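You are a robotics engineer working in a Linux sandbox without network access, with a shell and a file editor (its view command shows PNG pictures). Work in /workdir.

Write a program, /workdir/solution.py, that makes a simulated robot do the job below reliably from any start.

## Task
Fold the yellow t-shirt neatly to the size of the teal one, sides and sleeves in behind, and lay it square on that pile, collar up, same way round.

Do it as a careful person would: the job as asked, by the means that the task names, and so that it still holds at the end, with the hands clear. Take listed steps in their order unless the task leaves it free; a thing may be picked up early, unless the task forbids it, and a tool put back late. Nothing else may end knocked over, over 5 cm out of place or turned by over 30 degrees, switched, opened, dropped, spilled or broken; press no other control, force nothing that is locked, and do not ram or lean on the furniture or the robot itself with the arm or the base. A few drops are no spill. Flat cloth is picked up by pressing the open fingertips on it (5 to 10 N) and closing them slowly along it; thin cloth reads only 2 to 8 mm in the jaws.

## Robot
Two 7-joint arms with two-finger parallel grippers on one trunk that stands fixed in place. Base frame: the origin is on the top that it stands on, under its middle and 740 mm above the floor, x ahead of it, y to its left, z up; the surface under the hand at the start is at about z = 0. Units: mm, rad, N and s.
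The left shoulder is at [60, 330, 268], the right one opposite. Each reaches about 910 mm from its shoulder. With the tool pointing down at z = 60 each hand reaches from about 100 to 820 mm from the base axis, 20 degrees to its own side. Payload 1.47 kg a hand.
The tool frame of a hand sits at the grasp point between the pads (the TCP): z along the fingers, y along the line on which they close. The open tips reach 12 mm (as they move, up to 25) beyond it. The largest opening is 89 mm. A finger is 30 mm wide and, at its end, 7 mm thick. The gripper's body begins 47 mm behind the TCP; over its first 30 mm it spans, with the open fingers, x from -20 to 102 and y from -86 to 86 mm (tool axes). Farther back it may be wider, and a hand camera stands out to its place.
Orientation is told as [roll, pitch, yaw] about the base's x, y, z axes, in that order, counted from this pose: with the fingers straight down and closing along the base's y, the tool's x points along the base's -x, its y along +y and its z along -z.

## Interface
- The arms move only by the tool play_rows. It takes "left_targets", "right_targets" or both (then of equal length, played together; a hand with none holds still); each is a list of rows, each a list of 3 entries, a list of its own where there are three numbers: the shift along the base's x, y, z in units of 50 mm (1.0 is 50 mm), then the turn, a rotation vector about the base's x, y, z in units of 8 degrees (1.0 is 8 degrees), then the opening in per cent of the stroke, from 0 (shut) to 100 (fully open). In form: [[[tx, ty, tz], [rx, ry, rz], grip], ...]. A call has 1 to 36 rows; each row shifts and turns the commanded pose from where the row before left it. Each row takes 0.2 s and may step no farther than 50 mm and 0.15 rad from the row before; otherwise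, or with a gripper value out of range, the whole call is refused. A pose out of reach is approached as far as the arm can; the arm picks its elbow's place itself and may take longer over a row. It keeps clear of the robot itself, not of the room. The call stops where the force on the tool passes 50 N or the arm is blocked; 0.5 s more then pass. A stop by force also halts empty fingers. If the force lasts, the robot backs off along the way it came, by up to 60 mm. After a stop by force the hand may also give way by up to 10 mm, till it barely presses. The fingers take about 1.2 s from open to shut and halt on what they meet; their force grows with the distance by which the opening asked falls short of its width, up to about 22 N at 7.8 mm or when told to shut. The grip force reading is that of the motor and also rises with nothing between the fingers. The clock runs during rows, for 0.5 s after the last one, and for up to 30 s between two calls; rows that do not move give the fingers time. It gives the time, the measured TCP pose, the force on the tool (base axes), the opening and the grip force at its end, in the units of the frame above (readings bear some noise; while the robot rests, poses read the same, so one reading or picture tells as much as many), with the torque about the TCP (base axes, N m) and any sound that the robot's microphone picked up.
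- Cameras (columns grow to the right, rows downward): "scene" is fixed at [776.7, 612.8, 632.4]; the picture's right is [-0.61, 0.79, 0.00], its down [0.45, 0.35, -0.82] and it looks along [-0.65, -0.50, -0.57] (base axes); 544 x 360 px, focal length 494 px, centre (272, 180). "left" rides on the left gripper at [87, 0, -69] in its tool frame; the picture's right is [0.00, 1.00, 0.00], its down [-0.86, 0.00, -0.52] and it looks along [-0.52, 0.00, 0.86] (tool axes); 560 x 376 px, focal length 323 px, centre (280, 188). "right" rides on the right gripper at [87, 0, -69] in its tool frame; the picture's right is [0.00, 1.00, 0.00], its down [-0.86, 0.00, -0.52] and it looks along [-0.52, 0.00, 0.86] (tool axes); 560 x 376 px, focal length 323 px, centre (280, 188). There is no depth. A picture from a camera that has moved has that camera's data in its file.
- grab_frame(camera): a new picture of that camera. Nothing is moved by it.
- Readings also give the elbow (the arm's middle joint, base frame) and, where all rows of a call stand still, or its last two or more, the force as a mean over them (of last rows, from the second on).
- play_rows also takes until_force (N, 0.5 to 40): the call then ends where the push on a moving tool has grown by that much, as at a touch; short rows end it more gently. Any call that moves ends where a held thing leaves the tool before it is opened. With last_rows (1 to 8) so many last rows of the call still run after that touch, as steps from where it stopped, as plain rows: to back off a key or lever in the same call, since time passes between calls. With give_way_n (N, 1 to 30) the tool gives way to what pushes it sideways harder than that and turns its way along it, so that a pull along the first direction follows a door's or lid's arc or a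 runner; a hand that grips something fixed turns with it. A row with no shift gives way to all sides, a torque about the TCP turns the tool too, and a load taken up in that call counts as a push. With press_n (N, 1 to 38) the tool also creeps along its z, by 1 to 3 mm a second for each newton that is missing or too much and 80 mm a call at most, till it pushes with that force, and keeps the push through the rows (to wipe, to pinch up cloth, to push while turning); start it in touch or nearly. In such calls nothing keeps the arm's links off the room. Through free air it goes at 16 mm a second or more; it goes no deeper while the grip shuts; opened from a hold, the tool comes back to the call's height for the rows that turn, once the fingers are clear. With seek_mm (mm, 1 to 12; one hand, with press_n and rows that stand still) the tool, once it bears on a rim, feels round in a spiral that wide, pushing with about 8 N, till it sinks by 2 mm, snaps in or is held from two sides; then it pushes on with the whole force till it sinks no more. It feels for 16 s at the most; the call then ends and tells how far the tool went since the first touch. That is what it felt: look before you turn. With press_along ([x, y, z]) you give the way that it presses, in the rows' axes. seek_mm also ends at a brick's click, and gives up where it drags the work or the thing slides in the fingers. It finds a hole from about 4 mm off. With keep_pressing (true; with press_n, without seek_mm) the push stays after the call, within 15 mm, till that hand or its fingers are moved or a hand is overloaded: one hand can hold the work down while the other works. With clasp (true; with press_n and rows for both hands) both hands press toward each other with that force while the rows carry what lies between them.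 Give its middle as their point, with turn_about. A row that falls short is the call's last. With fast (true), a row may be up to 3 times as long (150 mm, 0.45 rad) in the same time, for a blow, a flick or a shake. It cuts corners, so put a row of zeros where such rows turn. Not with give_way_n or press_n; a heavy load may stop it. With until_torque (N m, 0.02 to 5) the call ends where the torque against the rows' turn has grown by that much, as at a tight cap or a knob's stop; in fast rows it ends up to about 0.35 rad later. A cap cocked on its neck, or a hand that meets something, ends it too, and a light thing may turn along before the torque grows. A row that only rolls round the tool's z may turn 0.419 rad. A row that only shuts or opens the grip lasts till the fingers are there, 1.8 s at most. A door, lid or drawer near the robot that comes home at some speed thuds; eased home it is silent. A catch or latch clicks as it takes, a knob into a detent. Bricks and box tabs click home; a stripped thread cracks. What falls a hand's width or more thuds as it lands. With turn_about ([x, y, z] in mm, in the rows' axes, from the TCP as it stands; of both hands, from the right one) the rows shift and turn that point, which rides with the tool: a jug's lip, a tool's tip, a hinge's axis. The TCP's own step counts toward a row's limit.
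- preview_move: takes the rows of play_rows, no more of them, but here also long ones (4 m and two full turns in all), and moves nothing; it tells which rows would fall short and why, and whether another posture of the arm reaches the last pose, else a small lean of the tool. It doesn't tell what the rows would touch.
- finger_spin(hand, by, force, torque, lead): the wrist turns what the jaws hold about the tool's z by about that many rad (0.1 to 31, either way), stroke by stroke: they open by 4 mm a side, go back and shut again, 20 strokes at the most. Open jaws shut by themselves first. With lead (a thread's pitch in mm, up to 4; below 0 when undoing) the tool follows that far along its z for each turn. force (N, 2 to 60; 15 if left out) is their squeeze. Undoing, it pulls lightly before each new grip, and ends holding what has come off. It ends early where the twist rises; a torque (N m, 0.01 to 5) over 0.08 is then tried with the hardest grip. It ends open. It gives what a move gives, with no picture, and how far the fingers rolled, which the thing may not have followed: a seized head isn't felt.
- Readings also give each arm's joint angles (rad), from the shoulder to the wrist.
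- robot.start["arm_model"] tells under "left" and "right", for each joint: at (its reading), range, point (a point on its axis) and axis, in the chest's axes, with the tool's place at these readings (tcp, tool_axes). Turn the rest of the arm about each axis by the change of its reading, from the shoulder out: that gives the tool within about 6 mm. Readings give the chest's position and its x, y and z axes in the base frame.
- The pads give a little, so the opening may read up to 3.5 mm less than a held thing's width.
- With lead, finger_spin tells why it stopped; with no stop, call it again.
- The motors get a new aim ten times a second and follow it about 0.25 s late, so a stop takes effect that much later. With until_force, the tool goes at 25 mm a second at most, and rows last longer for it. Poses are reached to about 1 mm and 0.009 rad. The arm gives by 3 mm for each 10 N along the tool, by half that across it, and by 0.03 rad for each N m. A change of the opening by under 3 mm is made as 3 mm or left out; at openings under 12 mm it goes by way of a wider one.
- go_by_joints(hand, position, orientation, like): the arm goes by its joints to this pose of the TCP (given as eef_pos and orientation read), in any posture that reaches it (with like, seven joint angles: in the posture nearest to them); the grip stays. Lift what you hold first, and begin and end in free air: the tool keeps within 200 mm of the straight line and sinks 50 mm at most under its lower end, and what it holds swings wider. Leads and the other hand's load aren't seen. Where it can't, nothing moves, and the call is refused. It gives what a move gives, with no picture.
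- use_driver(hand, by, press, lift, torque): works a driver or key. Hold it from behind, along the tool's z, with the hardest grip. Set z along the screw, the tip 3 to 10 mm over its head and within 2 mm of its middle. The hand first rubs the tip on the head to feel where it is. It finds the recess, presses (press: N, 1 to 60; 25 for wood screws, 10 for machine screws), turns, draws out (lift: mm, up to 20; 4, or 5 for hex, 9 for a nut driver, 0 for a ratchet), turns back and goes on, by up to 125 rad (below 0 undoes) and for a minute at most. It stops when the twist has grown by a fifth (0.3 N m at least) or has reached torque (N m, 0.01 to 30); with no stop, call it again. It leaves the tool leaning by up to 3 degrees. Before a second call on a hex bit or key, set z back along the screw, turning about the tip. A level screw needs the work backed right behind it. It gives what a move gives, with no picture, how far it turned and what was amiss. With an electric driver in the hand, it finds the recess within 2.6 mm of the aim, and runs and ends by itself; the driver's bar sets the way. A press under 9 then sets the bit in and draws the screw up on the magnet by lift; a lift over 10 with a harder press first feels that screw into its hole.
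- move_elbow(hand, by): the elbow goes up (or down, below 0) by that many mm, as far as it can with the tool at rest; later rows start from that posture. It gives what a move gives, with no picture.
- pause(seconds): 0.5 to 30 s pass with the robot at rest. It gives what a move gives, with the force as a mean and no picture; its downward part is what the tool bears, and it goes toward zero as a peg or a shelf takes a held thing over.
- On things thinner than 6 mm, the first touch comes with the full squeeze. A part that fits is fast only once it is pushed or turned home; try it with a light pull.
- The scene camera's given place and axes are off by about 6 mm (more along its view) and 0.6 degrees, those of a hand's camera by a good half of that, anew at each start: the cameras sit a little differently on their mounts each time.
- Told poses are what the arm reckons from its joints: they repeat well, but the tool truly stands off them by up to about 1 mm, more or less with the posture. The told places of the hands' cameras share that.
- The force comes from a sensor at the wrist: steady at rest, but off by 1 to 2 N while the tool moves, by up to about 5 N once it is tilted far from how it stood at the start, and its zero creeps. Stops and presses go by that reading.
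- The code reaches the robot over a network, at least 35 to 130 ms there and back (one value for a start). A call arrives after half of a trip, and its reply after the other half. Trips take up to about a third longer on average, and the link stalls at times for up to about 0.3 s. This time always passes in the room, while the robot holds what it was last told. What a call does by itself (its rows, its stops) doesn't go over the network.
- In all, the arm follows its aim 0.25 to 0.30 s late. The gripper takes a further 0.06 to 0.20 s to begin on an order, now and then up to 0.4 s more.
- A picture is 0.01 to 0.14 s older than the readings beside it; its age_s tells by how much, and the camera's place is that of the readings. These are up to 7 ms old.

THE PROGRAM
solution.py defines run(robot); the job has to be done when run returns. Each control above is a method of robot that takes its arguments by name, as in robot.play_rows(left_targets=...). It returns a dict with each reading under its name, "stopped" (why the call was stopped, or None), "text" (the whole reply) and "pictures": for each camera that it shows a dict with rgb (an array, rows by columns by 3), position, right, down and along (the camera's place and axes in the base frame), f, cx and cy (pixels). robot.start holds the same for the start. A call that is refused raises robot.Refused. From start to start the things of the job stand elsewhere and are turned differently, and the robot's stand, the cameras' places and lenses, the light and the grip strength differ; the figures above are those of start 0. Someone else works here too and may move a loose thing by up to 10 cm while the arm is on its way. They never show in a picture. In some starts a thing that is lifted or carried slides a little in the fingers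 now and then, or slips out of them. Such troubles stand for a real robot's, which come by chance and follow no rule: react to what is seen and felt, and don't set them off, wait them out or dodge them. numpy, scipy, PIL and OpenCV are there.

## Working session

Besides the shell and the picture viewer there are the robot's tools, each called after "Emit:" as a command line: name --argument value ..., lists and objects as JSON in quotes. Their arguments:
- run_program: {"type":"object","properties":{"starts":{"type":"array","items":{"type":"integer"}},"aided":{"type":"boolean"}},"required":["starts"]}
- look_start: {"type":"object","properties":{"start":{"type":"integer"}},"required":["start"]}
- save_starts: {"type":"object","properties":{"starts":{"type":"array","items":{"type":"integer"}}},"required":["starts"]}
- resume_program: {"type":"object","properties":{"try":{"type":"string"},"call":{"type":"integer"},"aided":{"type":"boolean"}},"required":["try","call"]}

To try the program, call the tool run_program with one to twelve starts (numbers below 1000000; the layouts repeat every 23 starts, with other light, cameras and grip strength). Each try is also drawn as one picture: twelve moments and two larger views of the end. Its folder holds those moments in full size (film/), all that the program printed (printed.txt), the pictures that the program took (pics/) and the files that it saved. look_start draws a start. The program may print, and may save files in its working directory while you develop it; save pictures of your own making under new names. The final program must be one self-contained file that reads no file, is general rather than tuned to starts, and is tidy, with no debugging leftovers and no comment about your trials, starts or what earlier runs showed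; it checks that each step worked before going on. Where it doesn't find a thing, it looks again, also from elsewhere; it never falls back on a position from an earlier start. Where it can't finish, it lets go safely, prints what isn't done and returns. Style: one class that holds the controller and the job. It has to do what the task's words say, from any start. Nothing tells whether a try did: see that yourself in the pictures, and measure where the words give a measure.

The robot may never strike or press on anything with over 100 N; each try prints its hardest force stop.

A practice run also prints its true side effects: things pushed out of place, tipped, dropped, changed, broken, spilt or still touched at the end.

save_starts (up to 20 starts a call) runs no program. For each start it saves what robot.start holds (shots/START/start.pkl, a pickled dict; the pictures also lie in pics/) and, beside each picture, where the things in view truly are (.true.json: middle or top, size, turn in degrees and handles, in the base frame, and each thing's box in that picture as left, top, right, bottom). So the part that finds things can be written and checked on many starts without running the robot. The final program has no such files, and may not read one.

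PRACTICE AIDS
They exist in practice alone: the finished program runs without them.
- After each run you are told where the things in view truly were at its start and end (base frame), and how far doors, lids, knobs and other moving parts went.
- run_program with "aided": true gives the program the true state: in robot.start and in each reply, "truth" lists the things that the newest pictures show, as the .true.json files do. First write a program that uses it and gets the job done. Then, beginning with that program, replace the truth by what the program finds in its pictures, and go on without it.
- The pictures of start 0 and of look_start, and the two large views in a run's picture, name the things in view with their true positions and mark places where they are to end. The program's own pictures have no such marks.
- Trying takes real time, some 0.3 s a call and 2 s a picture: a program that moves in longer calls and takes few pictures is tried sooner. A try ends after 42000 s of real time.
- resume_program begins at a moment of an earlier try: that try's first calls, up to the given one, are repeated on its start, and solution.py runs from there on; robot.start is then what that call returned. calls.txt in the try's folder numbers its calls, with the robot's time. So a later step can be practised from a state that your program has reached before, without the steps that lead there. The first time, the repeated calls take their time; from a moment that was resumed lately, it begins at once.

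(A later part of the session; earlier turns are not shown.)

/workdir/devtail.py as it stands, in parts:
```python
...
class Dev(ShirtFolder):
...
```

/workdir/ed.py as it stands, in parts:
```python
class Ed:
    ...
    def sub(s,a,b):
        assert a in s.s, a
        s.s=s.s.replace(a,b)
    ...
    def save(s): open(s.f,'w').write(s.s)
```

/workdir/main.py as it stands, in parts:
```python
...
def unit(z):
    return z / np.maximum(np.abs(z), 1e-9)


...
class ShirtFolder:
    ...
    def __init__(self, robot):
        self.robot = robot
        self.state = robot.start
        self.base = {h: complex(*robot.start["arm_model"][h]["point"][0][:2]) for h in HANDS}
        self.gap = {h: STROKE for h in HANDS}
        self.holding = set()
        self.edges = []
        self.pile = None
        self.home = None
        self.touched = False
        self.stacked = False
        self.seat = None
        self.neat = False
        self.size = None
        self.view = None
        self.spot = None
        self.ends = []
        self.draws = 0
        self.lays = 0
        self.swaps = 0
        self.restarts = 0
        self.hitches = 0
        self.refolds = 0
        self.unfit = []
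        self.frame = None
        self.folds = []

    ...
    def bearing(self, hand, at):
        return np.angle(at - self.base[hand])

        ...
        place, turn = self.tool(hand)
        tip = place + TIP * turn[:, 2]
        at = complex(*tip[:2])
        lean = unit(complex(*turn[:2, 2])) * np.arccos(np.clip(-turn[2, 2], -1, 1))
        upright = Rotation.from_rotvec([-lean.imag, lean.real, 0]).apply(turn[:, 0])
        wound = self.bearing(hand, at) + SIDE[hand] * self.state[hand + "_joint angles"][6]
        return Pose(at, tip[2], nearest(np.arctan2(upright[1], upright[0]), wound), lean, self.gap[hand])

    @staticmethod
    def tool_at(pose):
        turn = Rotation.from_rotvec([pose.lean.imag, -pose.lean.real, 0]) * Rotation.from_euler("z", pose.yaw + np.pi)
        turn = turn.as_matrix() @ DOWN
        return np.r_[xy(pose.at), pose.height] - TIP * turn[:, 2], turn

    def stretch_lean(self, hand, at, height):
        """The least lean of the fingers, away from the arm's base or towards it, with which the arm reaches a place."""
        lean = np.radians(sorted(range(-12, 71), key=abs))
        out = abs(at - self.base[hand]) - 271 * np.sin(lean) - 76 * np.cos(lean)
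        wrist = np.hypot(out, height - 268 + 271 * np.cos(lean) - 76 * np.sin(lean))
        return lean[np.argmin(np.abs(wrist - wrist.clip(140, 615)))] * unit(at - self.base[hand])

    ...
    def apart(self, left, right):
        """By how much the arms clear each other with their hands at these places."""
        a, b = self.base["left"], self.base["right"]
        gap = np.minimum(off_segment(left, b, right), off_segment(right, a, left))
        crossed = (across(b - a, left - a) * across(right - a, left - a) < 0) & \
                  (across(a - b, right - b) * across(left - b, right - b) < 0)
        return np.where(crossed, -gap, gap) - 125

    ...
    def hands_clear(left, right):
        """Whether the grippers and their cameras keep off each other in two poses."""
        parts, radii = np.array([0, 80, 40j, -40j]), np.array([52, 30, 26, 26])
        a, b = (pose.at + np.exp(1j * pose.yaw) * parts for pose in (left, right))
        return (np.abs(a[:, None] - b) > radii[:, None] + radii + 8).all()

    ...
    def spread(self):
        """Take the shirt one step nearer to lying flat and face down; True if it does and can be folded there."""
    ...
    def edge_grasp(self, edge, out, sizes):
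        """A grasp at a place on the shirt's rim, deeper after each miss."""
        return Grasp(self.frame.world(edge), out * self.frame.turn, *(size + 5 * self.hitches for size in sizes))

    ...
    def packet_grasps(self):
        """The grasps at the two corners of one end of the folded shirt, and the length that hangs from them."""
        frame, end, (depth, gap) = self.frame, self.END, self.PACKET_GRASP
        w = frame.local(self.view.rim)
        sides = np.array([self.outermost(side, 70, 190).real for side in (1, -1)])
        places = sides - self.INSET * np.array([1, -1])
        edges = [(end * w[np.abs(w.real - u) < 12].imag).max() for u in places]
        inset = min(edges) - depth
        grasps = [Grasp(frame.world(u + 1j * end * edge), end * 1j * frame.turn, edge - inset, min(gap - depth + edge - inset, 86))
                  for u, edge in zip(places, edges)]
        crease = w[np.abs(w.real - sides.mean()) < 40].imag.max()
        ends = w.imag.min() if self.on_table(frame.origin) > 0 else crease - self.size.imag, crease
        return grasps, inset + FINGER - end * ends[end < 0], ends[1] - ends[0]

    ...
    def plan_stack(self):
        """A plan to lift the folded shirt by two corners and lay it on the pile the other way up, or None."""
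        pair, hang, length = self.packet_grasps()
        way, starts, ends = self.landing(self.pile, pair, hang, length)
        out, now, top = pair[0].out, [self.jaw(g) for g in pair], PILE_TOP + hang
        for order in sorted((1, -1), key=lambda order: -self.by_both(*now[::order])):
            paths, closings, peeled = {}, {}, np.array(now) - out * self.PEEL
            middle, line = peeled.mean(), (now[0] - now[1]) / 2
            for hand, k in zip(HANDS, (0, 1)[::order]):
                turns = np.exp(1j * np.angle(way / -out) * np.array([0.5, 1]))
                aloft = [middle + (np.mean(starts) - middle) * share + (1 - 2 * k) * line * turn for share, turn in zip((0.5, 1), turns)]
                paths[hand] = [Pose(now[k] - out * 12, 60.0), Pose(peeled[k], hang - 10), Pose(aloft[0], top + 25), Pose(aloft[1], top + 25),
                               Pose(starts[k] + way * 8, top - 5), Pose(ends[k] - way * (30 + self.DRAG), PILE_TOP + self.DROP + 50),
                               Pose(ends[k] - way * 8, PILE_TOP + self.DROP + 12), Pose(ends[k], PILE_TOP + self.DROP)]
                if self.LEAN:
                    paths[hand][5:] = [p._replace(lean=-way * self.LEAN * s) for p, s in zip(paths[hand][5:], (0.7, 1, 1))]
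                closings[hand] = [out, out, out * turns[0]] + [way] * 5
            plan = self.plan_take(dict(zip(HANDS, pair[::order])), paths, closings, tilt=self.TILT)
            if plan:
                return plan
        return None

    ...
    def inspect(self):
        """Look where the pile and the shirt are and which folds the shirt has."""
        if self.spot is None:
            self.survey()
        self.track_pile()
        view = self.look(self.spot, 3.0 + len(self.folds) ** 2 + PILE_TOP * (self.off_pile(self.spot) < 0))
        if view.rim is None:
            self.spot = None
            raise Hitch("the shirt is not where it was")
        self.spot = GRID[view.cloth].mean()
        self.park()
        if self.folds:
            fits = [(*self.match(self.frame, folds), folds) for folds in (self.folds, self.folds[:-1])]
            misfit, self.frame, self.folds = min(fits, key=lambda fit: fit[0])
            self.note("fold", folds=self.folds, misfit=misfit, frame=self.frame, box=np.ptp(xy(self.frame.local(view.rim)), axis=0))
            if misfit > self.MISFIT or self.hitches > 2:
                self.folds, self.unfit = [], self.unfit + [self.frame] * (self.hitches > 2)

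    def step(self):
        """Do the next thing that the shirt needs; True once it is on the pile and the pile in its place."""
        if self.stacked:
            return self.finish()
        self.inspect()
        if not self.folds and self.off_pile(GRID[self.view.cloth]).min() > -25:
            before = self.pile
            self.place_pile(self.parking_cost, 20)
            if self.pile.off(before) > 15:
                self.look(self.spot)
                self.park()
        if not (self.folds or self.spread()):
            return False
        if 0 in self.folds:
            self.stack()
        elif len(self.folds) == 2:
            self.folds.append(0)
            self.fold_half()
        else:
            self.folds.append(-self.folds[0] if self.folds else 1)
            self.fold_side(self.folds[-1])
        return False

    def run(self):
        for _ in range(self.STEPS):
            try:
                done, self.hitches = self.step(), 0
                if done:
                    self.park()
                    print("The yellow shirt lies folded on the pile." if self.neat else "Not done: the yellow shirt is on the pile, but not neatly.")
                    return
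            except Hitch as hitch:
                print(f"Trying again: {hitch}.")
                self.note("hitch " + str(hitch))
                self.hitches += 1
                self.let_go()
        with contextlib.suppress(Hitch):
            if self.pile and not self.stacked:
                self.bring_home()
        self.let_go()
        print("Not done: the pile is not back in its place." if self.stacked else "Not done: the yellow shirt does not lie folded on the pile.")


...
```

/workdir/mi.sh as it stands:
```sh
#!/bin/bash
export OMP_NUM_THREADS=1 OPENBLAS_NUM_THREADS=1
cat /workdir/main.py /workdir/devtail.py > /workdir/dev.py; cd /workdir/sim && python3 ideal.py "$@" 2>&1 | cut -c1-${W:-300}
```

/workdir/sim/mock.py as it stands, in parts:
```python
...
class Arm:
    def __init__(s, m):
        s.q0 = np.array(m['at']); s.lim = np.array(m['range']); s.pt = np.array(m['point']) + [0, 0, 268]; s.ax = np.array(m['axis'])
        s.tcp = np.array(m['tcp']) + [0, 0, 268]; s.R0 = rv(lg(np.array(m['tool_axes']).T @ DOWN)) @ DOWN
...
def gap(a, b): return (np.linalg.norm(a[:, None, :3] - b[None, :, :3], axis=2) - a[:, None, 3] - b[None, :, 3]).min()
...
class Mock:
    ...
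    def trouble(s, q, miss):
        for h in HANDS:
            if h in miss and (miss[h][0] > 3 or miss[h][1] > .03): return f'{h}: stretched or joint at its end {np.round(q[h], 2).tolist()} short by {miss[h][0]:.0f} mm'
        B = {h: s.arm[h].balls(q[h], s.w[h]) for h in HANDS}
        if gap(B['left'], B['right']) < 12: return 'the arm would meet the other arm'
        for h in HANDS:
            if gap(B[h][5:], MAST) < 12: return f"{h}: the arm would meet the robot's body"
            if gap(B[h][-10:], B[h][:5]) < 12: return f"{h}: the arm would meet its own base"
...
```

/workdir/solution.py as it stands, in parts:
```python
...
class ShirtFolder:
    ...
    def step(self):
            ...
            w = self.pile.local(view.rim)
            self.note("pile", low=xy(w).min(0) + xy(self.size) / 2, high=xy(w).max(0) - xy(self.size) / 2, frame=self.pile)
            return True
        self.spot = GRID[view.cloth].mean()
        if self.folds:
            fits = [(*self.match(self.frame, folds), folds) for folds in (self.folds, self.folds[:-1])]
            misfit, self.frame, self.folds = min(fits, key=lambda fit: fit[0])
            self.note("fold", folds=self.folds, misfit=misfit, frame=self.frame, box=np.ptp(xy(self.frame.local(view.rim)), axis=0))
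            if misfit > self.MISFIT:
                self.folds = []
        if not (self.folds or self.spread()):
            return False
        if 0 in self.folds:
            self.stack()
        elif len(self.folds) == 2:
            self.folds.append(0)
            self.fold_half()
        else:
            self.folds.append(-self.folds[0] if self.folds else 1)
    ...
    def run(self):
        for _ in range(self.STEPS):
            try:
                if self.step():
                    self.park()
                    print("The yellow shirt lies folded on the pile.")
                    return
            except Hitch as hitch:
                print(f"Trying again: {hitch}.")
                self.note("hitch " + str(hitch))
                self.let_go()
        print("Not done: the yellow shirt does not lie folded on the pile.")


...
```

```bash
cd /workdir; cat > /tmp/r.py <<'E'
import re,glob,numpy as np
out=[]
for f in glob.glob('runs/0[01][0-9]_start*/log.txt'):
    for l in open(f):
        for h,x,y,z in re.findall(r'([LR])\[(-?\d+), (-?\d+), (-?\d+)\]',l):
            r=abs(complex(int(x),int(y))-complex(60,330 if h=='L' else -330))
            if int(z)<70 and r<222: out.append((round(r),f[5:17],l.strip()[:190]))
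for o in sorted(out)[:25]: print(o)
print(len(out))
E
python3 /tmp/r.py
```

```text
(199, '008_start0/l', '#264 [8041|420.1] lay_out/lay_out/take n=2 L[143, 149, 39] F[0, 0, 0] w49.5/0 R[171, -140, 39] F[0, 0, 0] w49.5/0')
(199, '008_start0/l', '#265 [8062|421.0] <genexpr>/lay_out/lay_out/take/pinch n=2 L[142, 149, 35] F[1, 0, 0] w49.5/0 R[171, -140, 34] F[0, 1, 0] w49.5/0')
(199, '008_start0/l', '#266 [8090|422.0] <genexpr>/lay_out/lay_out/take/pinch n=2 L[143, 149, 30] F[0, 0, 0] w49.5/0 R[171, -140, 29] F[0, 0, 0] w49.5/0')
(199, '008_start0/l', '#267 [8122|423.0] <genexpr>/lay_out/lay_out/take/pinch n=2 L[143, 149, 27] F[0, 0, 1] w49.5/0 R[172, -140, 25] F[-1, 1, 4] w50.0/0')
(200, '008_start0/l', '#268 [8161|424.0] <genexpr>/lay_out/lay_out/take/pinch n=2 L[144, 148, 25] F[1, 0, 6] w50.5/2 R[172, -139, 24] F[-1, 1, 6] w50.5/1')
(201, '008_start0/l', '#139 [3873|213.7] <genexpr>/draw_out/take n=2 L[150, 150, 49] F[0, 0, -1] w50.0/0')
(201, '008_start0/l', '#140 [3876|214.7] open_out/<genexpr>/draw_out/take/pinch n=2 L[150, 150, 44] F[0, 0, 0] w49.5/0')
(201, '008_start0/l', '#141 [3878|215.7] open_out/<genexpr>/draw_out/take/pinch n=2 L[150, 150, 39] F[0, 0, 0] w49.5/0')
(201, '008_start0/l', '#143 [3898|217.7] open_out/<genexpr>/draw_out/take/pinch n=2 L[150, 150, 30] F[0, 0, 0] w49.5/0')
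(202, '008_start0/l', '#142 [3885|216.7] open_out/<genexpr>/draw_out/take/pinch n=2 L[150, 149, 34] F[0, 0, 0] w49.5/0')
(203, '008_start11/', '#298 [8538|472.2] <genexpr>/draw_out/take n=2 L[249, 257, 49] F[0, 0, 1] w50.0/0')
(203, '008_start11/', '#299 [8546|473.2] open_out/<genexpr>/draw_out/take/pinch n=2 L[249, 257, 48] F[0, 0, 1] w50.0/0')
(203, '008_start11/', '#300 [8552|474.0] open_out/<genexpr>/draw_out/take/pinch n=2 L[249, 257, 47] F[0, 0, 0] w50.0/0')
(203, '008_start11/', '#301 [8560|474.8] open_out/<genexpr>/draw_out/take/pinch n=2 L[249, 257, 46] F[0, 0, 1] w50.0/0')
(203, '008_start11/', '#302 [8566|475.6] open_out/<genexpr>/draw_out/take/pinch n=2 L[249, 257, 46] F[0, 0, 0] w50.0/0')
(206, '008_start0/l', '#244 [7341|380.1] <genexpr>/lay_out/lay_out/take/pinch n=2 L[168, 154, 28] F[0, 0, 0] w50.0/0 R[158, -136, 28] F[0, 0, 0] w50.0/0')
(207, '008_start0/l', '#243 [7314|379.1] <genexpr>/lay_out/lay_out/take/pinch n=2 L[169, 154, 34] F[1, 0, 0] w50.0/0 R[158, -136, 34] F[0, 0, 0] w50.0/0')
(207, '008_start11/', '#362 [10091|583.5] lay_out/lay_out/take n=2 L[162, 141, 39] F[0, 0, 1] w49.6/0 R[161, -149, 39] F[0, 0, 0] w50.0/0')
(208, '008_start0/l', '#242 [7294|378.1] lay_out/lay_out/take n=2 L[169, 153, 39] F[0, 0, 0] w50.0/0 R[158, -136, 40] F[0, 0, 0] w50.0/0')
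(208, '008_start0/l', '#289 [8789|463.6] lay_out/lay_out/take n=2 L[167, 150, 39] F[1, 0, -1] w50.0/0 R[162, -149, 38] F[0, 0, 0] w50.0/0')
(208, '008_start0/l', '#290 [8806|464.6] <genexpr>/lay_out/lay_out/take/pinch n=2 L[167, 150, 34] F[1, 0, 0] w50.0/0 R[162, -149, 33] F[0, 1, 0] w50.0/0')
(208, '008_start0/l', '#291 [8822|465.6] <genexpr>/lay_out/lay_out/take/pinch n=2 L[167, 150, 29] F[0, 0, 0] w50.0/0 R[162, -149, 27] F[0, 1, 0] w50.0/0')
(208, '008_start11/', '#363 [10100|584.5] <genexpr>/lay_out/lay_out/take/pinch n=2 L[162, 141, 35] F[0, 0, 1] w49.6/0 R[161, -148, 34] F[0, 0, 1] w50.0/0')
(208, '008_start11/', '#364 [10115|585.5] <genexpr>/lay_out/lay_out/take/pinch n=2 L[162, 141, 30] F[0, 0, 1] w49.6/0 R[161, -148, 28] F[0, 0, 1] w50.0/0')
(208, '008_start11/', '#365 [10139|586.5] <genexpr>/lay_out/lay_out/take/pinch n=2 L[162, 141, 27] F[0, 0, 1] w49.6/0 R[161, -148, 25] F[1, 0, 4] w50.0/0')
102
```

```bash
cd /workdir; cat ed.py; python3 - <<'E'
from ed import Ed
e=Ed('main.py')
e.sub('''        """The least lean of the fingers, away from the arm's base or towards it, with which the arm reaches a place."""
        lean = np.radians(sorted(range(-12, 71), key=abs))''','''        """The least lean of the fingers away from the arm's base with which the arm reaches a place."""
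        lean = np.radians(np.arange(71))''')
e.sub('''        return lean[np.argmin(np.abs(wrist - wrist.clip(140, 615)))] * unit(at - self.base[hand])''','''        return lean[np.argmin(wrist.clip(615))] * unit(at - self.base[hand])''')
e.save()
e=Ed('sim/mock.py')
e.sub("s.lim = np.array(m['range']);","s.lim = np.array(m['range']); s.lim[3, 1] = 3.3;")
e.save()
E
grep -n -B14 "hitch the pile cannot" /tmp/mock/start2/log.txt | head -60 | cut -c1-250
```

```text
class Ed:
    def __init__(s, f='/workdir/main.py'): s.f=f; s.s=open(f).read()
    def sub(s,a,b):
        assert a in s.s, a
        s.s=s.s.replace(a,b)
    def block(s,a,b,new):
        i=s.s.index(a); j=s.s.index(b,i); s.s=s.s[:i]+new+s.s[j:]
    def save(s): open(s.f,'w').write(s.s)
167-  legs (422+246j)/-98 -> (360-260j)/-90 cost 45 via left (547+327j)/5 0.1s
168-  legs (422+246j)/-98 -> (420+240j)/-100 cost 10 via left (420+240j)/-100 0.1s
169-  legs (422+246j)/-98 -> (440-260j)/-70 cost 42 via left (529+315j)/5 0.1s
170-  legs (422+246j)/-98 -> (340+280j)/-90 cost 11 via left (340+280j)/-90 0.1s
171-  legs (422+246j)/-98 -> (420+240j)/-100 cost 10 via left (420+240j)/-100 0.1s
172-  #246 [18|360.3] <genexpr>/slide/drag_pile n=13 L[422, 246, 114] F[0, 0, 0] w89.0/0 R[259, -568, 324] F[0, 0, 0] w89.0/0
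173-  #247 [18|361.4] <genexpr>/slide/drag_pile n=3 L[422, 246, 58] F[0, 0, 0] w89.0/0
174-  #248 [18|362.7] move_pile/<genexpr>/slide/drag_pile/press n=4 L[422, 246, 52] F[0, 0, 8] w89.0/0
175-  #249 [18|363.6] <genexpr>/slide/drag_pile n=2 L[420, 240, 52] F[0, 0, 8] w89.0/0
176-  #250 [18|364.5] <genexpr>/slide/drag_pile n=2 L[420, 240, 124] F[0, 0, 0] w89.0/0
177-  #252 [18|366.5] top_shirt/top_shirt/fly n=7 L[373, 252, 352] F[0, 0, 0] w89.0/0 R[259, -567, 324] F[0, 0, 0] w89.0/0
178-  pile (420+240j) yaw -100 size (189+229j) true None
179-  #255 [18|369.8] stack/stack/park n=13 L[259, 568, 324] F[0, 0, 0] w89.0/0
180-  #256 preview stack/stack/plan_stack/plan_take/approach/feasible: would fall short: row 6 (the arm would meet the other arm)
181:NOTE 10 hitch the pile cannot be reached 
182-  #257 [18|371.0] let_go n=3 L[259, 568, 324] F[0, 0, 0] w45.0/0 R[259, -567, 324] F[0, 0, 0] w45.0/0
183-  #258 [18|372.1] let_go n=3 L[259, 568, 324] F[0, 0, 0] w45.0/0 R[259, -567, 324] F[0, 0, 0] w45.0/0
184-  #260 [18|375.3] top_shirt/top_shirt/fly n=13 L[373, 252, 352] F[0, 0, 0] w89.0/0 R[259, -568, 324] F[0, 0, 0] w89.0/0
185-  pile (420+240j) yaw -100 size (189+229j) true None
186-  #263 [18|378.0] inspect/look/fly n=10 L[286, 68, 522] F[0, 0, 0] w89.0/0 R[259, -568, 324] F[0, 0, 0] w89.0/0
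187-  #266 [19|382.5] step/inspect/park n=19 L[259, 568, 324] F[0, 0, 0] w89.0/0
188-NOTE 11 fold folds=[1.0, -1.0, 0.0] misfit=10.77 box=[207.87, 225.71] at (212+84j) -26
189-  #267 preview stack/stack/plan_stack/plan_take/approach/feasible: would fall short: row 6 (the arm would meet the other arm)
190-  #268 preview stack/stack/plan_stack/plan_take/approach/feasible: would fall short: row 6 (the arm would meet the other arm)
191:NOTE 12 hitch the pile cannot be reached 
192-  #269 [19|383.8] let_go n=3 L[259, 568, 324] F[0, 0, 0] w45.0/0 R[259, -568, 324] F[0, 0, 0] w45.0/0
193-  #270 [19|384.9] let_go n=3 L[259, 568, 324] F[0, 0, 0] w45.0/0 R[259, -568, 324] F[0, 0, 0] w45.0/0
194-  #272 [19|388.1] top_shirt/top_shirt/fly n=13 L[373, 252, 352] F[0, 0, 0] w89.0/0 R[259, -568, 324] F[0, 0, 0] w89.0/0
195-  pile (420+240j) yaw -100 size (189+229j) true None
196-  #275 [19|390.8] inspect/look/fly n=10 L[286, 68, 522] F[0, 0, 0] w89.0/0 R[259, -567, 324] F[0, 0, 0] w89.0/0
197-  #278 [19|395.3] step/inspect/park n=19 L[259, 568, 324] F[0, 0, 0] w89.0/0
198-NOTE 13 fold folds=[1.0, -1.0, 0.0] misfit=11.02 box=[207.8, 225.57] at (211+83j) -26
199-  #279 preview stack/stack/plan_stack/plan_take/approach/feasible: would fall short: row 6 (the arm would meet the other arm)
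200-  #280 preview stack/stack/plan_stack/plan_take/approach/feasible: would fall short: row 6 (the arm would meet the other arm)
201:NOTE 14 hitch the pile cannot be reached 
```

```bash
cd /workdir; python3 - <<'E'
from ed import Ed
e=Ed('sim/mock.py')
e.sub("if gap(B['left'], B['right']) < 12: return 'the arm would meet the other arm'",
"""if gap(B['left'], B['right']) < 12:
            a, b = B['left'], B['right']; D = np.linalg.norm(a[:, None, :3] - b[None, :, :3], axis=2) - a[:, None, 3] - b[None, :, 3]; i, j = np.unravel_index(D.argmin(), D.shape)
            return f'the arm would meet the other arm {i} {j} {np.round(a[i]).tolist()} {np.round(b[j]).tolist()} tips {np.round(a[-1, :3]).tolist()} {np.round(b[-1, :3]).tolist()}'""")
e.save()
E
W=330 ./mi.sh "[2,17]" ""; grep -h "preview stack" /tmp/mock/start2/log.txt /tmp/mock/start17/log.txt | cut -c1-300 | head
```

```text
17 L17 OK   t=1016 act=0 prev=164 wall=50 {'off': [5, 1], 'edges': [-7.0, 9.0, -12.0, 2.0], 'neck': [-5, -1], 'top': 58, 'red': 1798, 'fill': 0.89, 'ops': 'ddLLLfffddLLLLLLfffS'} | The yellow shirt lies folded on the pile. | []
2 L2 OK   t=1132 act=0 prev=184 wall=56 {'off': [5, 1], 'edges': [-0.0, 10.0, -23.0, -6.0], 'neck': [-5, -11], 'top': 58, 'red': 1800, 'fill': 0.88, 'ops': 'ddLLLfffddLLLfffSdLLLfffS'} | The yellow shirt lies folded on the pile. | []
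  #244 preview stack/stack/plan_stack/plan_take/approach/feasible: would fall short: row 6 (the arm would meet the other arm 26 28 [436.0, -40.0, 201.0, 24.0] [437.0, -39.0, 187.0, 22.0] tips [472.0, 51.0, 132.0] [446.0, -50.0, 141.0])
  #256 preview stack/stack/plan_stack/plan_take/approach/feasible: would fall short: row 6 (the arm would meet the other arm 26 28 [436.0, -40.0, 201.0, 24.0] [437.0, -39.0, 187.0, 22.0] tips [472.0, 51.0, 132.0] [446.0, -50.0, 141.0])
  #267 preview stack/stack/plan_stack/plan_take/approach/feasible: would fall short: row 6 (the arm would meet the other arm 26 28 [436.0, -39.0, 201.0, 24.0] [438.0, -40.0, 187.0, 22.0] tips [473.0, 52.0, 132.0] [446.0, -51.0, 141.0])
  #268 preview stack/stack/plan_stack/plan_take/approach/feasible: would fall short: row 6 (the arm would meet the other arm 26 28 [436.0, -39.0, 201.0, 24.0] [438.0, -40.0, 187.0, 22.0] tips [473.0, 52.0, 132.0] [446.0, -51.0, 141.0])
  #279 preview stack/stack/plan_stack/plan_take/approach/feasible: would fall short: row 6 (the arm would meet the other arm 26 28 [437.0, -39.0, 201.0, 24.0] [438.0, -39.0, 187.0, 22.0] tips [473.0, 52.0, 132.0] [446.0, -50.0, 141.0])
  #280 preview stack/stack/plan_stack/plan_take/approach/feasible: would fall short: row 6 (the arm would meet the other arm 26 28 [437.0, -39.0, 201.0, 24.0] [438.0, -39.0, 187.0, 22.0] tips [473.0, 52.0, 132.0] [446.0, -50.0, 141.0])
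  #249 preview stack/stack/plan_stack/plan_take/approach/feasible: would fall short: row 6 (the arm would meet the other arm 27 26 [448.0, 83.0, 187.0, 22.0] [453.0, 67.0, 201.0, 24.0] tips [514.0, 161.0, 132.0] [407.0, -25.0, 140.0])
  #250 preview stack/stack/plan_stack/plan_take/approach/feasible: would fall short: row 6 (the arm would meet the other arm 27 26 [448.0, 83.0, 187.0, 22.0] [453.0, 67.0, 201.0, 24.0] tips [514.0, 161.0, 132.0] [407.0, -25.0, 140.0])
  #261 preview stack/stack/plan_stack/plan_take/approach/feasible: would fall short: row 6 (the arm would meet the other arm 27 26 [448.0, 83.0, 187.0, 22.0] [453.0, 67.0, 201.0, 24.0] tips [513.0, 161.0, 132.0] [407.0, -26.0, 140.0])
  #262 preview stack/stack/plan_stack/plan_take/approach/feasible: would fall short: row 6 (the arm would meet the other arm 27 26 [448.0, 83.0, 187.0, 22.0] [453.0, 67.0, 201.0, 24.0] tips [513.0, 161.0, 132.0] [407.0, -26.0, 140.0])
```

```bash
cd /workdir; cat > /tmp/dbg_tail.py <<'E'

_y = Dev.yaws
def yaws(self, hand, path, closings, slack):
    r = _y(self, hand, path, closings, slack)
    if getattr(self, "carrying", False):
        b = np.array([self.bearing(hand, p.at) for p in path])
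        self.log("  yaws", hand, np.round([p.at for p in path]).tolist(), [np.degrees(y - b).round().tolist() for y in r])
    return r
Dev.yaws = yaws
Dev.STEPS = 11
E
cat main.py devtail.py /tmp/dbg_tail.py > /tmp/dbg.py; cd sim; python3 ideal.py "[2,17]" "src='/tmp/dbg.py'" | cut -c1-200; grep -h -m4 "yaws" /tmp/mock/start2/log.txt /tmp/mock/start17/log.txt | cut -c1-400
```

```text
17 L17 FAIL t=422 act=0 prev=75 wall=24 {'off': [9, -7], 'edges': [-308.0, -236.0, 84.0, 76.0], 'neck': [-381, 166], 'top': 19, 'red': 0, 'fill': 0.14, 'ops': 'ddLLLfff'} | Not done: the yellow shirt 
2 L2 FAIL t=508 act=0 prev=89 wall=26 {'off': [4, -1], 'edges': [-240.0, -150.0, -121.0, -65.0], 'neck': [-284, 88], 'top': 19, 'red': 0, 'fill': 0.27, 'ops': 'ddLLLfff'} | Not done: the yellow shirt 
  yaws left [(439+58j), (403+76j), (315+119j), (438+213j), (560+305j), (552+306j), (407+327j), (371+333j), (363+334j)] [[-81.0, -80.0, -77.0, -90.0, -96.0, -96.0, -98.0, -99.0, -99.0], [99.0, 100.0, 103.0, 90.0, 84.0, 84.0, 82.0, 81.0, 81.0]]
  yaws right [(368-83j), (333-66j), (245-22j), (391+62j), (537+149j), (529+150j), (384+171j), (348+177j), (340+178j)] [[25.0, 20.0, 5.0, 23.0, 36.0, 36.0, 24.0, 21.0, 20.0]]
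  yaws left [(368-83j), (333-66j), (245-22j), (391+62j), (537+149j), (529+150j), (384+171j), (348+177j), (340+178j)] [[-63.0, -61.0, -54.0, -68.0, -78.0, -77.0, -72.0, -70.0, -70.0], [117.0, 119.0, 126.0, 112.0, 102.0, 103.0, 108.0, 110.0, 110.0]]
  yaws right [(439+58j), (403+76j), (315+119j), (438+213j), (560+305j), (552+306j), (407+327j), (371+333j), (363+334j)] [[18.0, 14.0, 3.0, 17.0, 30.0, 29.0, 19.0, 17.0, 16.0]]
  yaws left [(389+123j), (354+102j), (269+51j), (381+214j), (493+372j), (485+372j), (325+372j), (288+372j), (280+372j)] [[-27.0, -21.0, -6.0, -55.0, -95.0, -96.0, -99.0, -100.0, -101.0]]
  yaws right [(461-1j), (428-22j), (344-72j), (419+76j), (494+228j), (486+228j), (325+228j), (288+228j), (280+228j)] [[82.0, 81.0, 79.0, 57.0, 38.0, 37.0, 26.0, 22.0, 22.0], [-98.0, -99.0, -101.0, -123.0, -142.0, -143.0, -154.0, -158.0, -158.0]]
  yaws left [(461-1j), (428-22j), (344-72j), (419+76j), (494+228j), (486+228j), (325+228j), (288+228j), (280+228j)] [[-19.0, -15.0, -4.0, -39.0, -77.0, -76.0, -69.0, -66.0, -65.0]]
  yaws right [(389+123j), (354+102j), (269+51j), (381+214j), (493+372j), (485+372j), (325+372j), (288+372j), (280+372j)] [[67.0, 65.0, 60.0, 46.0, 32.0, 31.0, 21.0, 18.0, 18.0], [-113.0, -115.0, -120.0, -134.0, -148.0, -149.0, -159.0, -162.0, -162.0]]
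```

```bash
cd /workdir; python3 - <<'E'
from ed import Ed
e=Ed('main.py')
e.sub('''    @staticmethod
    def hands_clear(left, right):
        """Whether the grippers and their cameras keep off each other in two poses."""''','''    def hands_clear(self, left, right):
        """Whether the arms, the grippers and their cameras keep off each other in two poses."""''')
e.sub('''        return (np.abs(a[:, None] - b) > radii[:, None] + radii + 8).all()''','''        return (np.abs(a[:, None] - b) > radii[:, None] + radii + 8).all() and self.apart(left.at, right.at) > -50''')
e.sub("paths, closings, tilt=self.TILT)","paths, closings, 0.25, self.TILT)")
e.sub("        self.hitches = 0\n","        self.attempts = []\n        self.retry = 0\n")
e.sub("size + 5 * self.hitches for size","size + 5 * self.retry for size")
e.sub('''            if misfit > self.MISFIT or self.hitches > 2:
                self.folds, self.unfit = [], self.unfit + [self.frame] * (self.hitches > 2)
''','''            if misfit > self.MISFIT:
                self.folds = []
''')
e.sub('''        if not (self.folds or self.spread()):
            return False
        if 0 in self.folds:
''','''        if not (self.folds or self.spread()):
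            self.attempts, self.retry = [], 0
            return False
        self.retry = self.attempts.count(len(self.folds))
        self.attempts.append(len(self.folds))
        if self.retry > 2:
            self.folds, self.unfit = [], self.unfit + [self.frame]
        elif 0 in self.folds:
''')
e.sub('''                done, self.hitches = self.step(), 0
                if done:
''','''                if self.step():
''')
e.sub("                self.hitches += 1\n","")
e.sub("places = sides - self.INSET * np.array([1, -1])","places = sides - (self.INSET - 3 * self.retry) * np.array([1, -1])")
e.save()
E
W=420 ./mi.sh "[1,22,7,13,2,17,8,12,6,9]" ""
```

```text
22 L22 OK   t=439 act=0 prev=79 wall=24 {'off': [6, 0], 'edges': [-7.0, -1.0, -0.0, 1.0], 'neck': [-11, 11], 'top': 58, 'red': 1797, 'fill': 0.91, 'ops': 'ddLLLfffS'} | The yellow shirt lies folded on the pile. | ['bump', "169 right: the arm would meet the robot's body [211. 488.  32.] [129.  25.  32.]"]
1 L1 OK   t=466 act=0 prev=74 wall=26 {'off': [5, 0], 'edges': [-5.0, 2.0, -16.0, -4.0], 'neck': [-2, -4], 'top': 58, 'red': 1800, 'fill': 0.9, 'ops': 'dLdLLLfffS'} | The yellow shirt lies folded on the pile. | ['bump', "141 left: the arm would meet the robot's body [145. 100.  49.] [ 308. -347.   49.]"]
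13 L13 OK   t=405 act=0 prev=63 wall=22 {'off': [8, -2], 'edges': [-4.0, 13.0, -8.0, 6.0], 'neck': [4, 3], 'top': 58, 'red': 1798, 'fill': 0.89, 'ops': 'dLLLfffS'} | The yellow shirt lies folded on the pile. | []
2 L2 FAIL t=455 act=0 prev=71 wall=24 {'off': [11, 0], 'edges': [-14.0, 12.0, 13.0, 15.0], 'neck': [-11, 25], 'top': 58, 'red': 1800, 'fill': 0.87, 'ops': 'ddLLLfffS'} | The yellow shirt lies folded on the pile. | []
7 L7 FAIL t=1209 act=0 prev=235 wall=71 {'off': [222, -11], 'edges': [-59.0, 266.0, 159.0, 451.0], 'neck': [271, 562], 'top': 5, 'red': 0, 'fill': 0.09, 'ops': 'dLLLLLLLdLLLLLfxxxdLLLLLLLdLL'} | Not done: the yellow shirt does not lie folded on the pile. | ["901 left: the arm would meet the robot's body [117. 118.  31.] [ 213. -148.   31.]", "984 left: the arm would meet the robot's body [131. 122.  32.] [ 180. -156.
17 L17 OK   t=514 act=0 prev=81 wall=27 {'off': [6, -5], 'edges': [-3.0, 4.0, -12.0, 3.0], 'neck': [-10, 0], 'top': 58, 'red': 1799, 'fill': 0.89, 'ops': 'ddLLLfffS'} | The yellow shirt lies folded on the pile. | []
8 L8 OK   t=505 act=0 prev=82 wall=26 {'off': [5, 2], 'edges': [-5.0, 6.0, -12.0, -3.0], 'neck': [-2, -2], 'top': 58, 'red': 1793, 'fill': 0.91, 'ops': 'ddLLLfffS'} | The yellow shirt lies folded on the pile. | []
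6 L6 OK   t=417 act=0 prev=60 wall=19 {'off': [3, -1], 'edges': [-3.0, -2.0, -11.0, -7.0], 'neck': [-6, 0], 'top': 58, 'red': 1799, 'fill': 0.91, 'ops': 'ddLLLLfffS'} | The yellow shirt lies folded on the pile. | []
12 L12 OK   t=1110 act=0 prev=176 wall=56 {'off': [10, 2], 'edges': [-5.0, 15.0, -7.0, 6.0], 'neck': [21, 7], 'top': 58, 'red': 1799, 'fill': 0.87, 'ops': 'dLLLfffSddLLLfffSddLLLfffS'} | The yellow shirt lies folded on the pile. | ["61 left: the arm would meet the robot's body [148.  86.  22.] [ 259. -567.  324.]"]
9 L9 OK   t=501 act=0 prev=79 wall=24 {'off': [6, -1], 'edges': [-3.0, 5.0, -21.0, -9.0], 'neck': [0, -10], 'top': 58, 'red': 1803, 'fill': 0.91, 'ops': 'ddLLLLfffS'} | The yellow shirt lies folded on the pile. | []
```

```bash
cd /workdir; grep -v "^  #\|^  pile\|truth\|took" /tmp/mock/start7/log.txt | cut -c1-200 | head -90; grep "NOTE.*pile" /tmp/mock/start12/log.txt /tmp/mock/start2/log.txt | cut -c1-250
```

```text
  edges [(-45, 430.0), (45, 662.0)]
  legs (395+234j)/17 -> (300+500j)/40 cost 15 via left (300+500j)/40 0.1s
  legs (395+234j)/17 -> (280+500j)/-40 cost 20 via left (280+500j)/-40 0.1s
  legs (395+234j)/17 -> (280+500j)/130 cost 29 via left (395+245j)/120 0.1s
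  legs (395+234j)/17 -> (300+500j)/-130 cost 31 via left (399+268j)/-52 0.1s
  legs (395+234j)/17 -> (300+500j)/40 cost 15 via left (300+500j)/40 0.1s
NOTE 1 spread score=-1576.0 hems=[0.0, 0.0] sleeves=[0.0, 0.0] front=0.0 misfit=inf ends=[] at (447-409j) 136
NOTE 2 drawn score=482.15 ends=[(652.43+174.48j), (259.24-104.57j)]
  plan span 452 cost 18 at (315+210j) way 140 side 1 swap False
NOTE 3 spread score=812.0 hems=[0.0, 1.0] sleeves=[1.0, 1.0] front=1.0 misfit=183.41 ends=[(465.5+389.3j), (164.6+30.7j)] at (575+178j) -179
  plan span 457 cost 33 at (300+240j) way 130 side 1 swap False
NOTE 4 spread score=952.0 hems=[1.0, 1.0] sleeves=[1.0, 1.0] front=0.0 misfit=85.4 ends=[(475+386.8j), (125+93.2j)] at (211+334j) -49
  plan span 282 cost 193 at (570+210j) way 30 side -1 swap False
NOTE 5 spread score=1528.0 hems=[1.0, 1.0] sleeves=[0.0, 1.0] front=0.0 misfit=3.38 ends=[(499.4+332.2j), (640.53+87.77j)] at (210-13j) 31
  plan span 282 cost 205 at (540+225j) way 30 side -1 swap False
NOTE 6 spread score=1556.0 hems=[1.0, 1.0] sleeves=[1.0, 1.0] front=0.0 misfit=3.31 ends=[(469.4+347.2j), (610.56+102.82j)] at (178+13j) 30
  plan span 282 cost 214 at (540+150j) way 20 side -1 swap False
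NOTE 7 spread score=1556.0 hems=[1.0, 1.0] sleeves=[1.0, 1.0] front=0.0 misfit=3.58 ends=[(491.7+282.6j), (588.3+17.4j)] at (143+10j) 20
  plan span 282 cost 221 at (570+180j) way 20 side -1 swap False
NOTE 8 spread score=1540.0 hems=[1.0, 1.0] sleeves=[1.0, 1.0] front=0.0 misfit=3.39 ends=[(521.7+312.6j), (618.2+47.4j)] at (175+45j) 19
  plan span 282 cost 246 at (540+180j) way 30 side -1 swap False
NOTE 9 spread score=1548.0 hems=[1.0, 1.0] sleeves=[1.0, 1.0] front=0.0 misfit=4.17 ends=[(469.5+302.2j), (610.5+57.8j)] at (178-33j) 30
NOTE 10 drawn score=485.7 ends=[(652.38+174.28j), (212.67-32j)]
  plan span 456 cost 19 at (315+210j) way 140 side 1 swap False
NOTE 11 spread score=816.0 hems=[1.0, 0.0] sleeves=[1.0, 1.0] front=0.0 misfit=181.82 ends=[(466.6+390.7j), (163.4+29.3j)] at (400-42j) 101
  plan span 456 cost 31 at (300+240j) way 130 side 1 swap False
  plan span 456 cost 39 at (540+15j) way -40 side -1 swap False
  plan span 456 cost 40 at (300+240j) way 130 side 1 swap False
  plan span 456 cost 47 at (540+15j) way -40 side -1 swap False
  plan span 456 cost 68 at (510-30j) way -50 side -1 swap False
  plan span 456 cost 77 at (510-30j) way -50 side -1 swap False
  plan span 300 cost 21 at (255-15j) way -140 side 1 swap False
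NOTE 12 spread score=1504.0 hems=[1.0, 1.0] sleeves=[1.0, 1.0] front=1.0 misfit=4.1 ends=[(161.2+96.8j), (348.8-126.8j)] at (584-12j) 146
  plan span 282 cost 234 at (315+120j) way 110 side 1 swap True
  plan span 282 cost 242 at (270+165j) way 120 side 1 swap True
  plan span 282 cost 248 at (360+150j) way 100 side 1 swap True
  plan span 282 cost 267 at (555+210j) way 40 side -1 swap False
  plan span 282 cost 269 at (495+150j) way 20 side -1 swap False
  plan span 282 cost 283 at (210+150j) way 150 side 1 swap False
  plan span 449 cost 31 at (300+240j) way 130 side 1 swap False
NOTE 13 spread score=944.0 hems=[1.0, 1.0] sleeves=[1.0, 1.0] front=0.0 misfit=86.22 ends=[(475.1+387j), (124.9+93j)] at (221+343j) -50
  plan span 282 cost 225 at (315+120j) way 110 side 1 swap True
NOTE 14 spread score=1072.0 hems=[1.0, 1.0] sleeves=[0.0, 1.0] front=1.0 misfit=1.45 ends=[(447.6+168.3j), (182.4+71.7j)] at (448-276j) 109
  plan span 282 cost 216 at (210+150j) way 150 side 1 swap False
  plan span 282 cost 235 at (165+0j) way 180 side 1 swap False
NOTE 15 spread score=1188.0 hems=[1.0, 1.0] sleeves=[1.0, 0.0] front=0.0 misfit=4.41 ends=[(165+141.1j), (165-141.1j)] at (593-6j) 179
NOTE 16 fold folds=[1.0] misfit=7.38 box=[309.46, 434.5] at (593+1j) -180
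NOTE 17 fold folds=[1.0] misfit=6.64 box=[312.77, 436.25] at (588+3j) -180
NOTE 18 fold folds=[1.0] misfit=6.84 box=[312.52, 436.11] at (588+3j) -180
NOTE 19 fold folds=[1.0] misfit=6.66 box=[312.79, 436.32] at (588+3j) -180
NOTE 20 spread score=160.0 hems=[0.0, 0.0] sleeves=[0.0, 0.0] front=0.0 misfit=inf ends=[] at (587-65j) 180
NOTE 21 drawn score=483.9 ends=[(650.44+172.44j), (254.73-106.06j)]
  plan span 454 cost 18 at (315+210j) way 140 side 1 swap False
NOTE 22 spread score=792.0 hems=[1.0, 0.0] sleeves=[1.0, 1.0] front=0.0 misfit=181.46 ends=[(466.1+390j), (164+30j)] at (406-32j) 103
  plan span 459 cost 31 at (300+240j) way 130 side 1 swap False
  plan span 459 cost 39 at (540+15j) way -40 side -1 swap False
  plan span 459 cost 40 at (300+240j) way 130 side 1 swap False
  plan span 459 cost 47 at (540+15j) way -40 side -1 swap False
  plan span 459 cost 70 at (510-30j) way -50 side -1 swap False
  plan span 459 cost 79 at (510-30j) way -50 side -1 swap False
  plan span 302 cost 21 at (255-15j) way -140 side 1 swap False
NOTE 23 spread score=1516.0 hems=[1.0, 1.0] sleeves=[1.0, 1.0] front=1.0 misfit=3.32 ends=[(161.2+96.9j), (348.9-126.9j)] at (575-16j) 146
  plan span 282 cost 238 at (315+120j) way 110 side 1 swap True
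  plan span 282 cost 246 at (270+165j) way 120 side 1 swap True
  plan span 282 cost 252 at (360+150j) way 100 side 1 swap True
  plan span 282 cost 269 at (555+210j) way 40 side -1 swap False
  plan span 282 cost 271 at (495+150j) way 20 side -1 swap False
  plan span 282 cost 282 at (210+150j) way 150 side 1 swap False
  plan span 455 cost 30 at (300+240j) way 130 side 1 swap False
NOTE 24 spread score=948.0 hems=[1.0, 1.0] sleeves=[1.0, 1.0] front=0.0 misfit=84.43 ends=[(475+386.78j), (125.1+93.2j)] at (216+331j) -50
  plan span 282 cost 225 at (315+120j) way 110 side 1 swap True
NOTE 25 spread score=1064.0 hems=[1.0, 1.0] sleeves=[0.0, 1.0] front=1.0 misfit=1.85 ends=[(447.6+168.2j), (182.4+71.7j)] at (455-277j) 110
  plan span 282 cost 216 at (210+150j) way 150 side 1 swap False
  plan span 282 cost 236 at (165-15j) way -160 side 1 swap False
NOTE 26 hitch blocked: left: the arm would meet the robot's body 
NOTE 27 spread score=1356.0 hems=[1.0, 1.0] sleeves=[1.0, 0.0] front=0.0 misfit=4.21 ends=[(116.8+117.6j), (213.3-147.6j)] at (564+125j) -161
  plan span 282 cost 209 at (210+150j) way 150 side 1 swap False
  plan span 282 cost 239 at (195+90j) way 160 side 1 swap False
NOTE 28 spread score=1220.0 hems=[1.0, 1.0] sleeves=[1.0, 0.0] front=0.0 misfit=2.31 ends=[(243.2+222.6j), (146.7-42.6j)] at (595-33j) 163
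  plan span 282 cost 207 at (210+150j) way 150 side 1 swap False
  plan span 282 cost 242 at (165-15j) way -170 side 1 swap False
NOTE 29 hitch blocked: left: the arm would meet the robot's body 
NOTE 30 spread score=1260.0 hems=[1.0, 1.0] sleeves=[1.0, 0.0] front=0.0 misfit=3.81 ends=[(140.6+123.9j), (189.5-154j)] at (586+60j) -170
NOTE 31 drawn score=484.31 ends=[(650.36+174.49j), (211.33-30j)]
  plan span 454 cost 19 at (315+210j) way 140 side 1 swap False
NOTE 32 spread score=816.0 hems=[1.0, 0.0] sleeves=[1.0, 1.0] front=0.0 misfit=181.76 ends=[(466.2+390.1j), (163.8+29.9j)] at (405-38j) 103
  plan span 460 cost 31 at (300+240j) way 130 side 1 swap False
  plan span 460 cost 39 at (540+15j) way -40 side -1 swap False
  plan span 460 cost 40 at (300+240j) way 130 side 1 swap False
  plan span 460 cost 47 at (540+15j) way -40 side -1 swap False
/tmp/mock/start12/log.txt:NOTE 9 pile low=[-19.3, -0.24] high=[4.71, 13.94] printed=(-6.49+63.72j) size=(212.11+242.08j) turn=-2.74 fill=0.9 at (435+223j) -2
/tmp/mock/start12/log.txt:NOTE 19 pile low=[-23.4, -4.39] high=[4.77, 11.4] printed=(-14.12+59.27j) size=(216.95+244.65j) turn=-1.05 fill=0.89 at (454+223j) -2
/tmp/mock/start12/log.txt:NOTE 29 pile low=[-16.08, -6.7] high=[0.78, 6.07] printed=(-5.99+58.61j) size=(205.63+241.44j) turn=-3.42 fill=0.89 at (454+223j) -2
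/tmp/mock/start2/log.txt:NOTE 10 pile low=[-6.85, 16.28] high=[12.59, 13.97] printed=(4.76+75.34j) size=(207.68+226.7j) turn=1.35 fill=0.89 at (422+246j) 172
```

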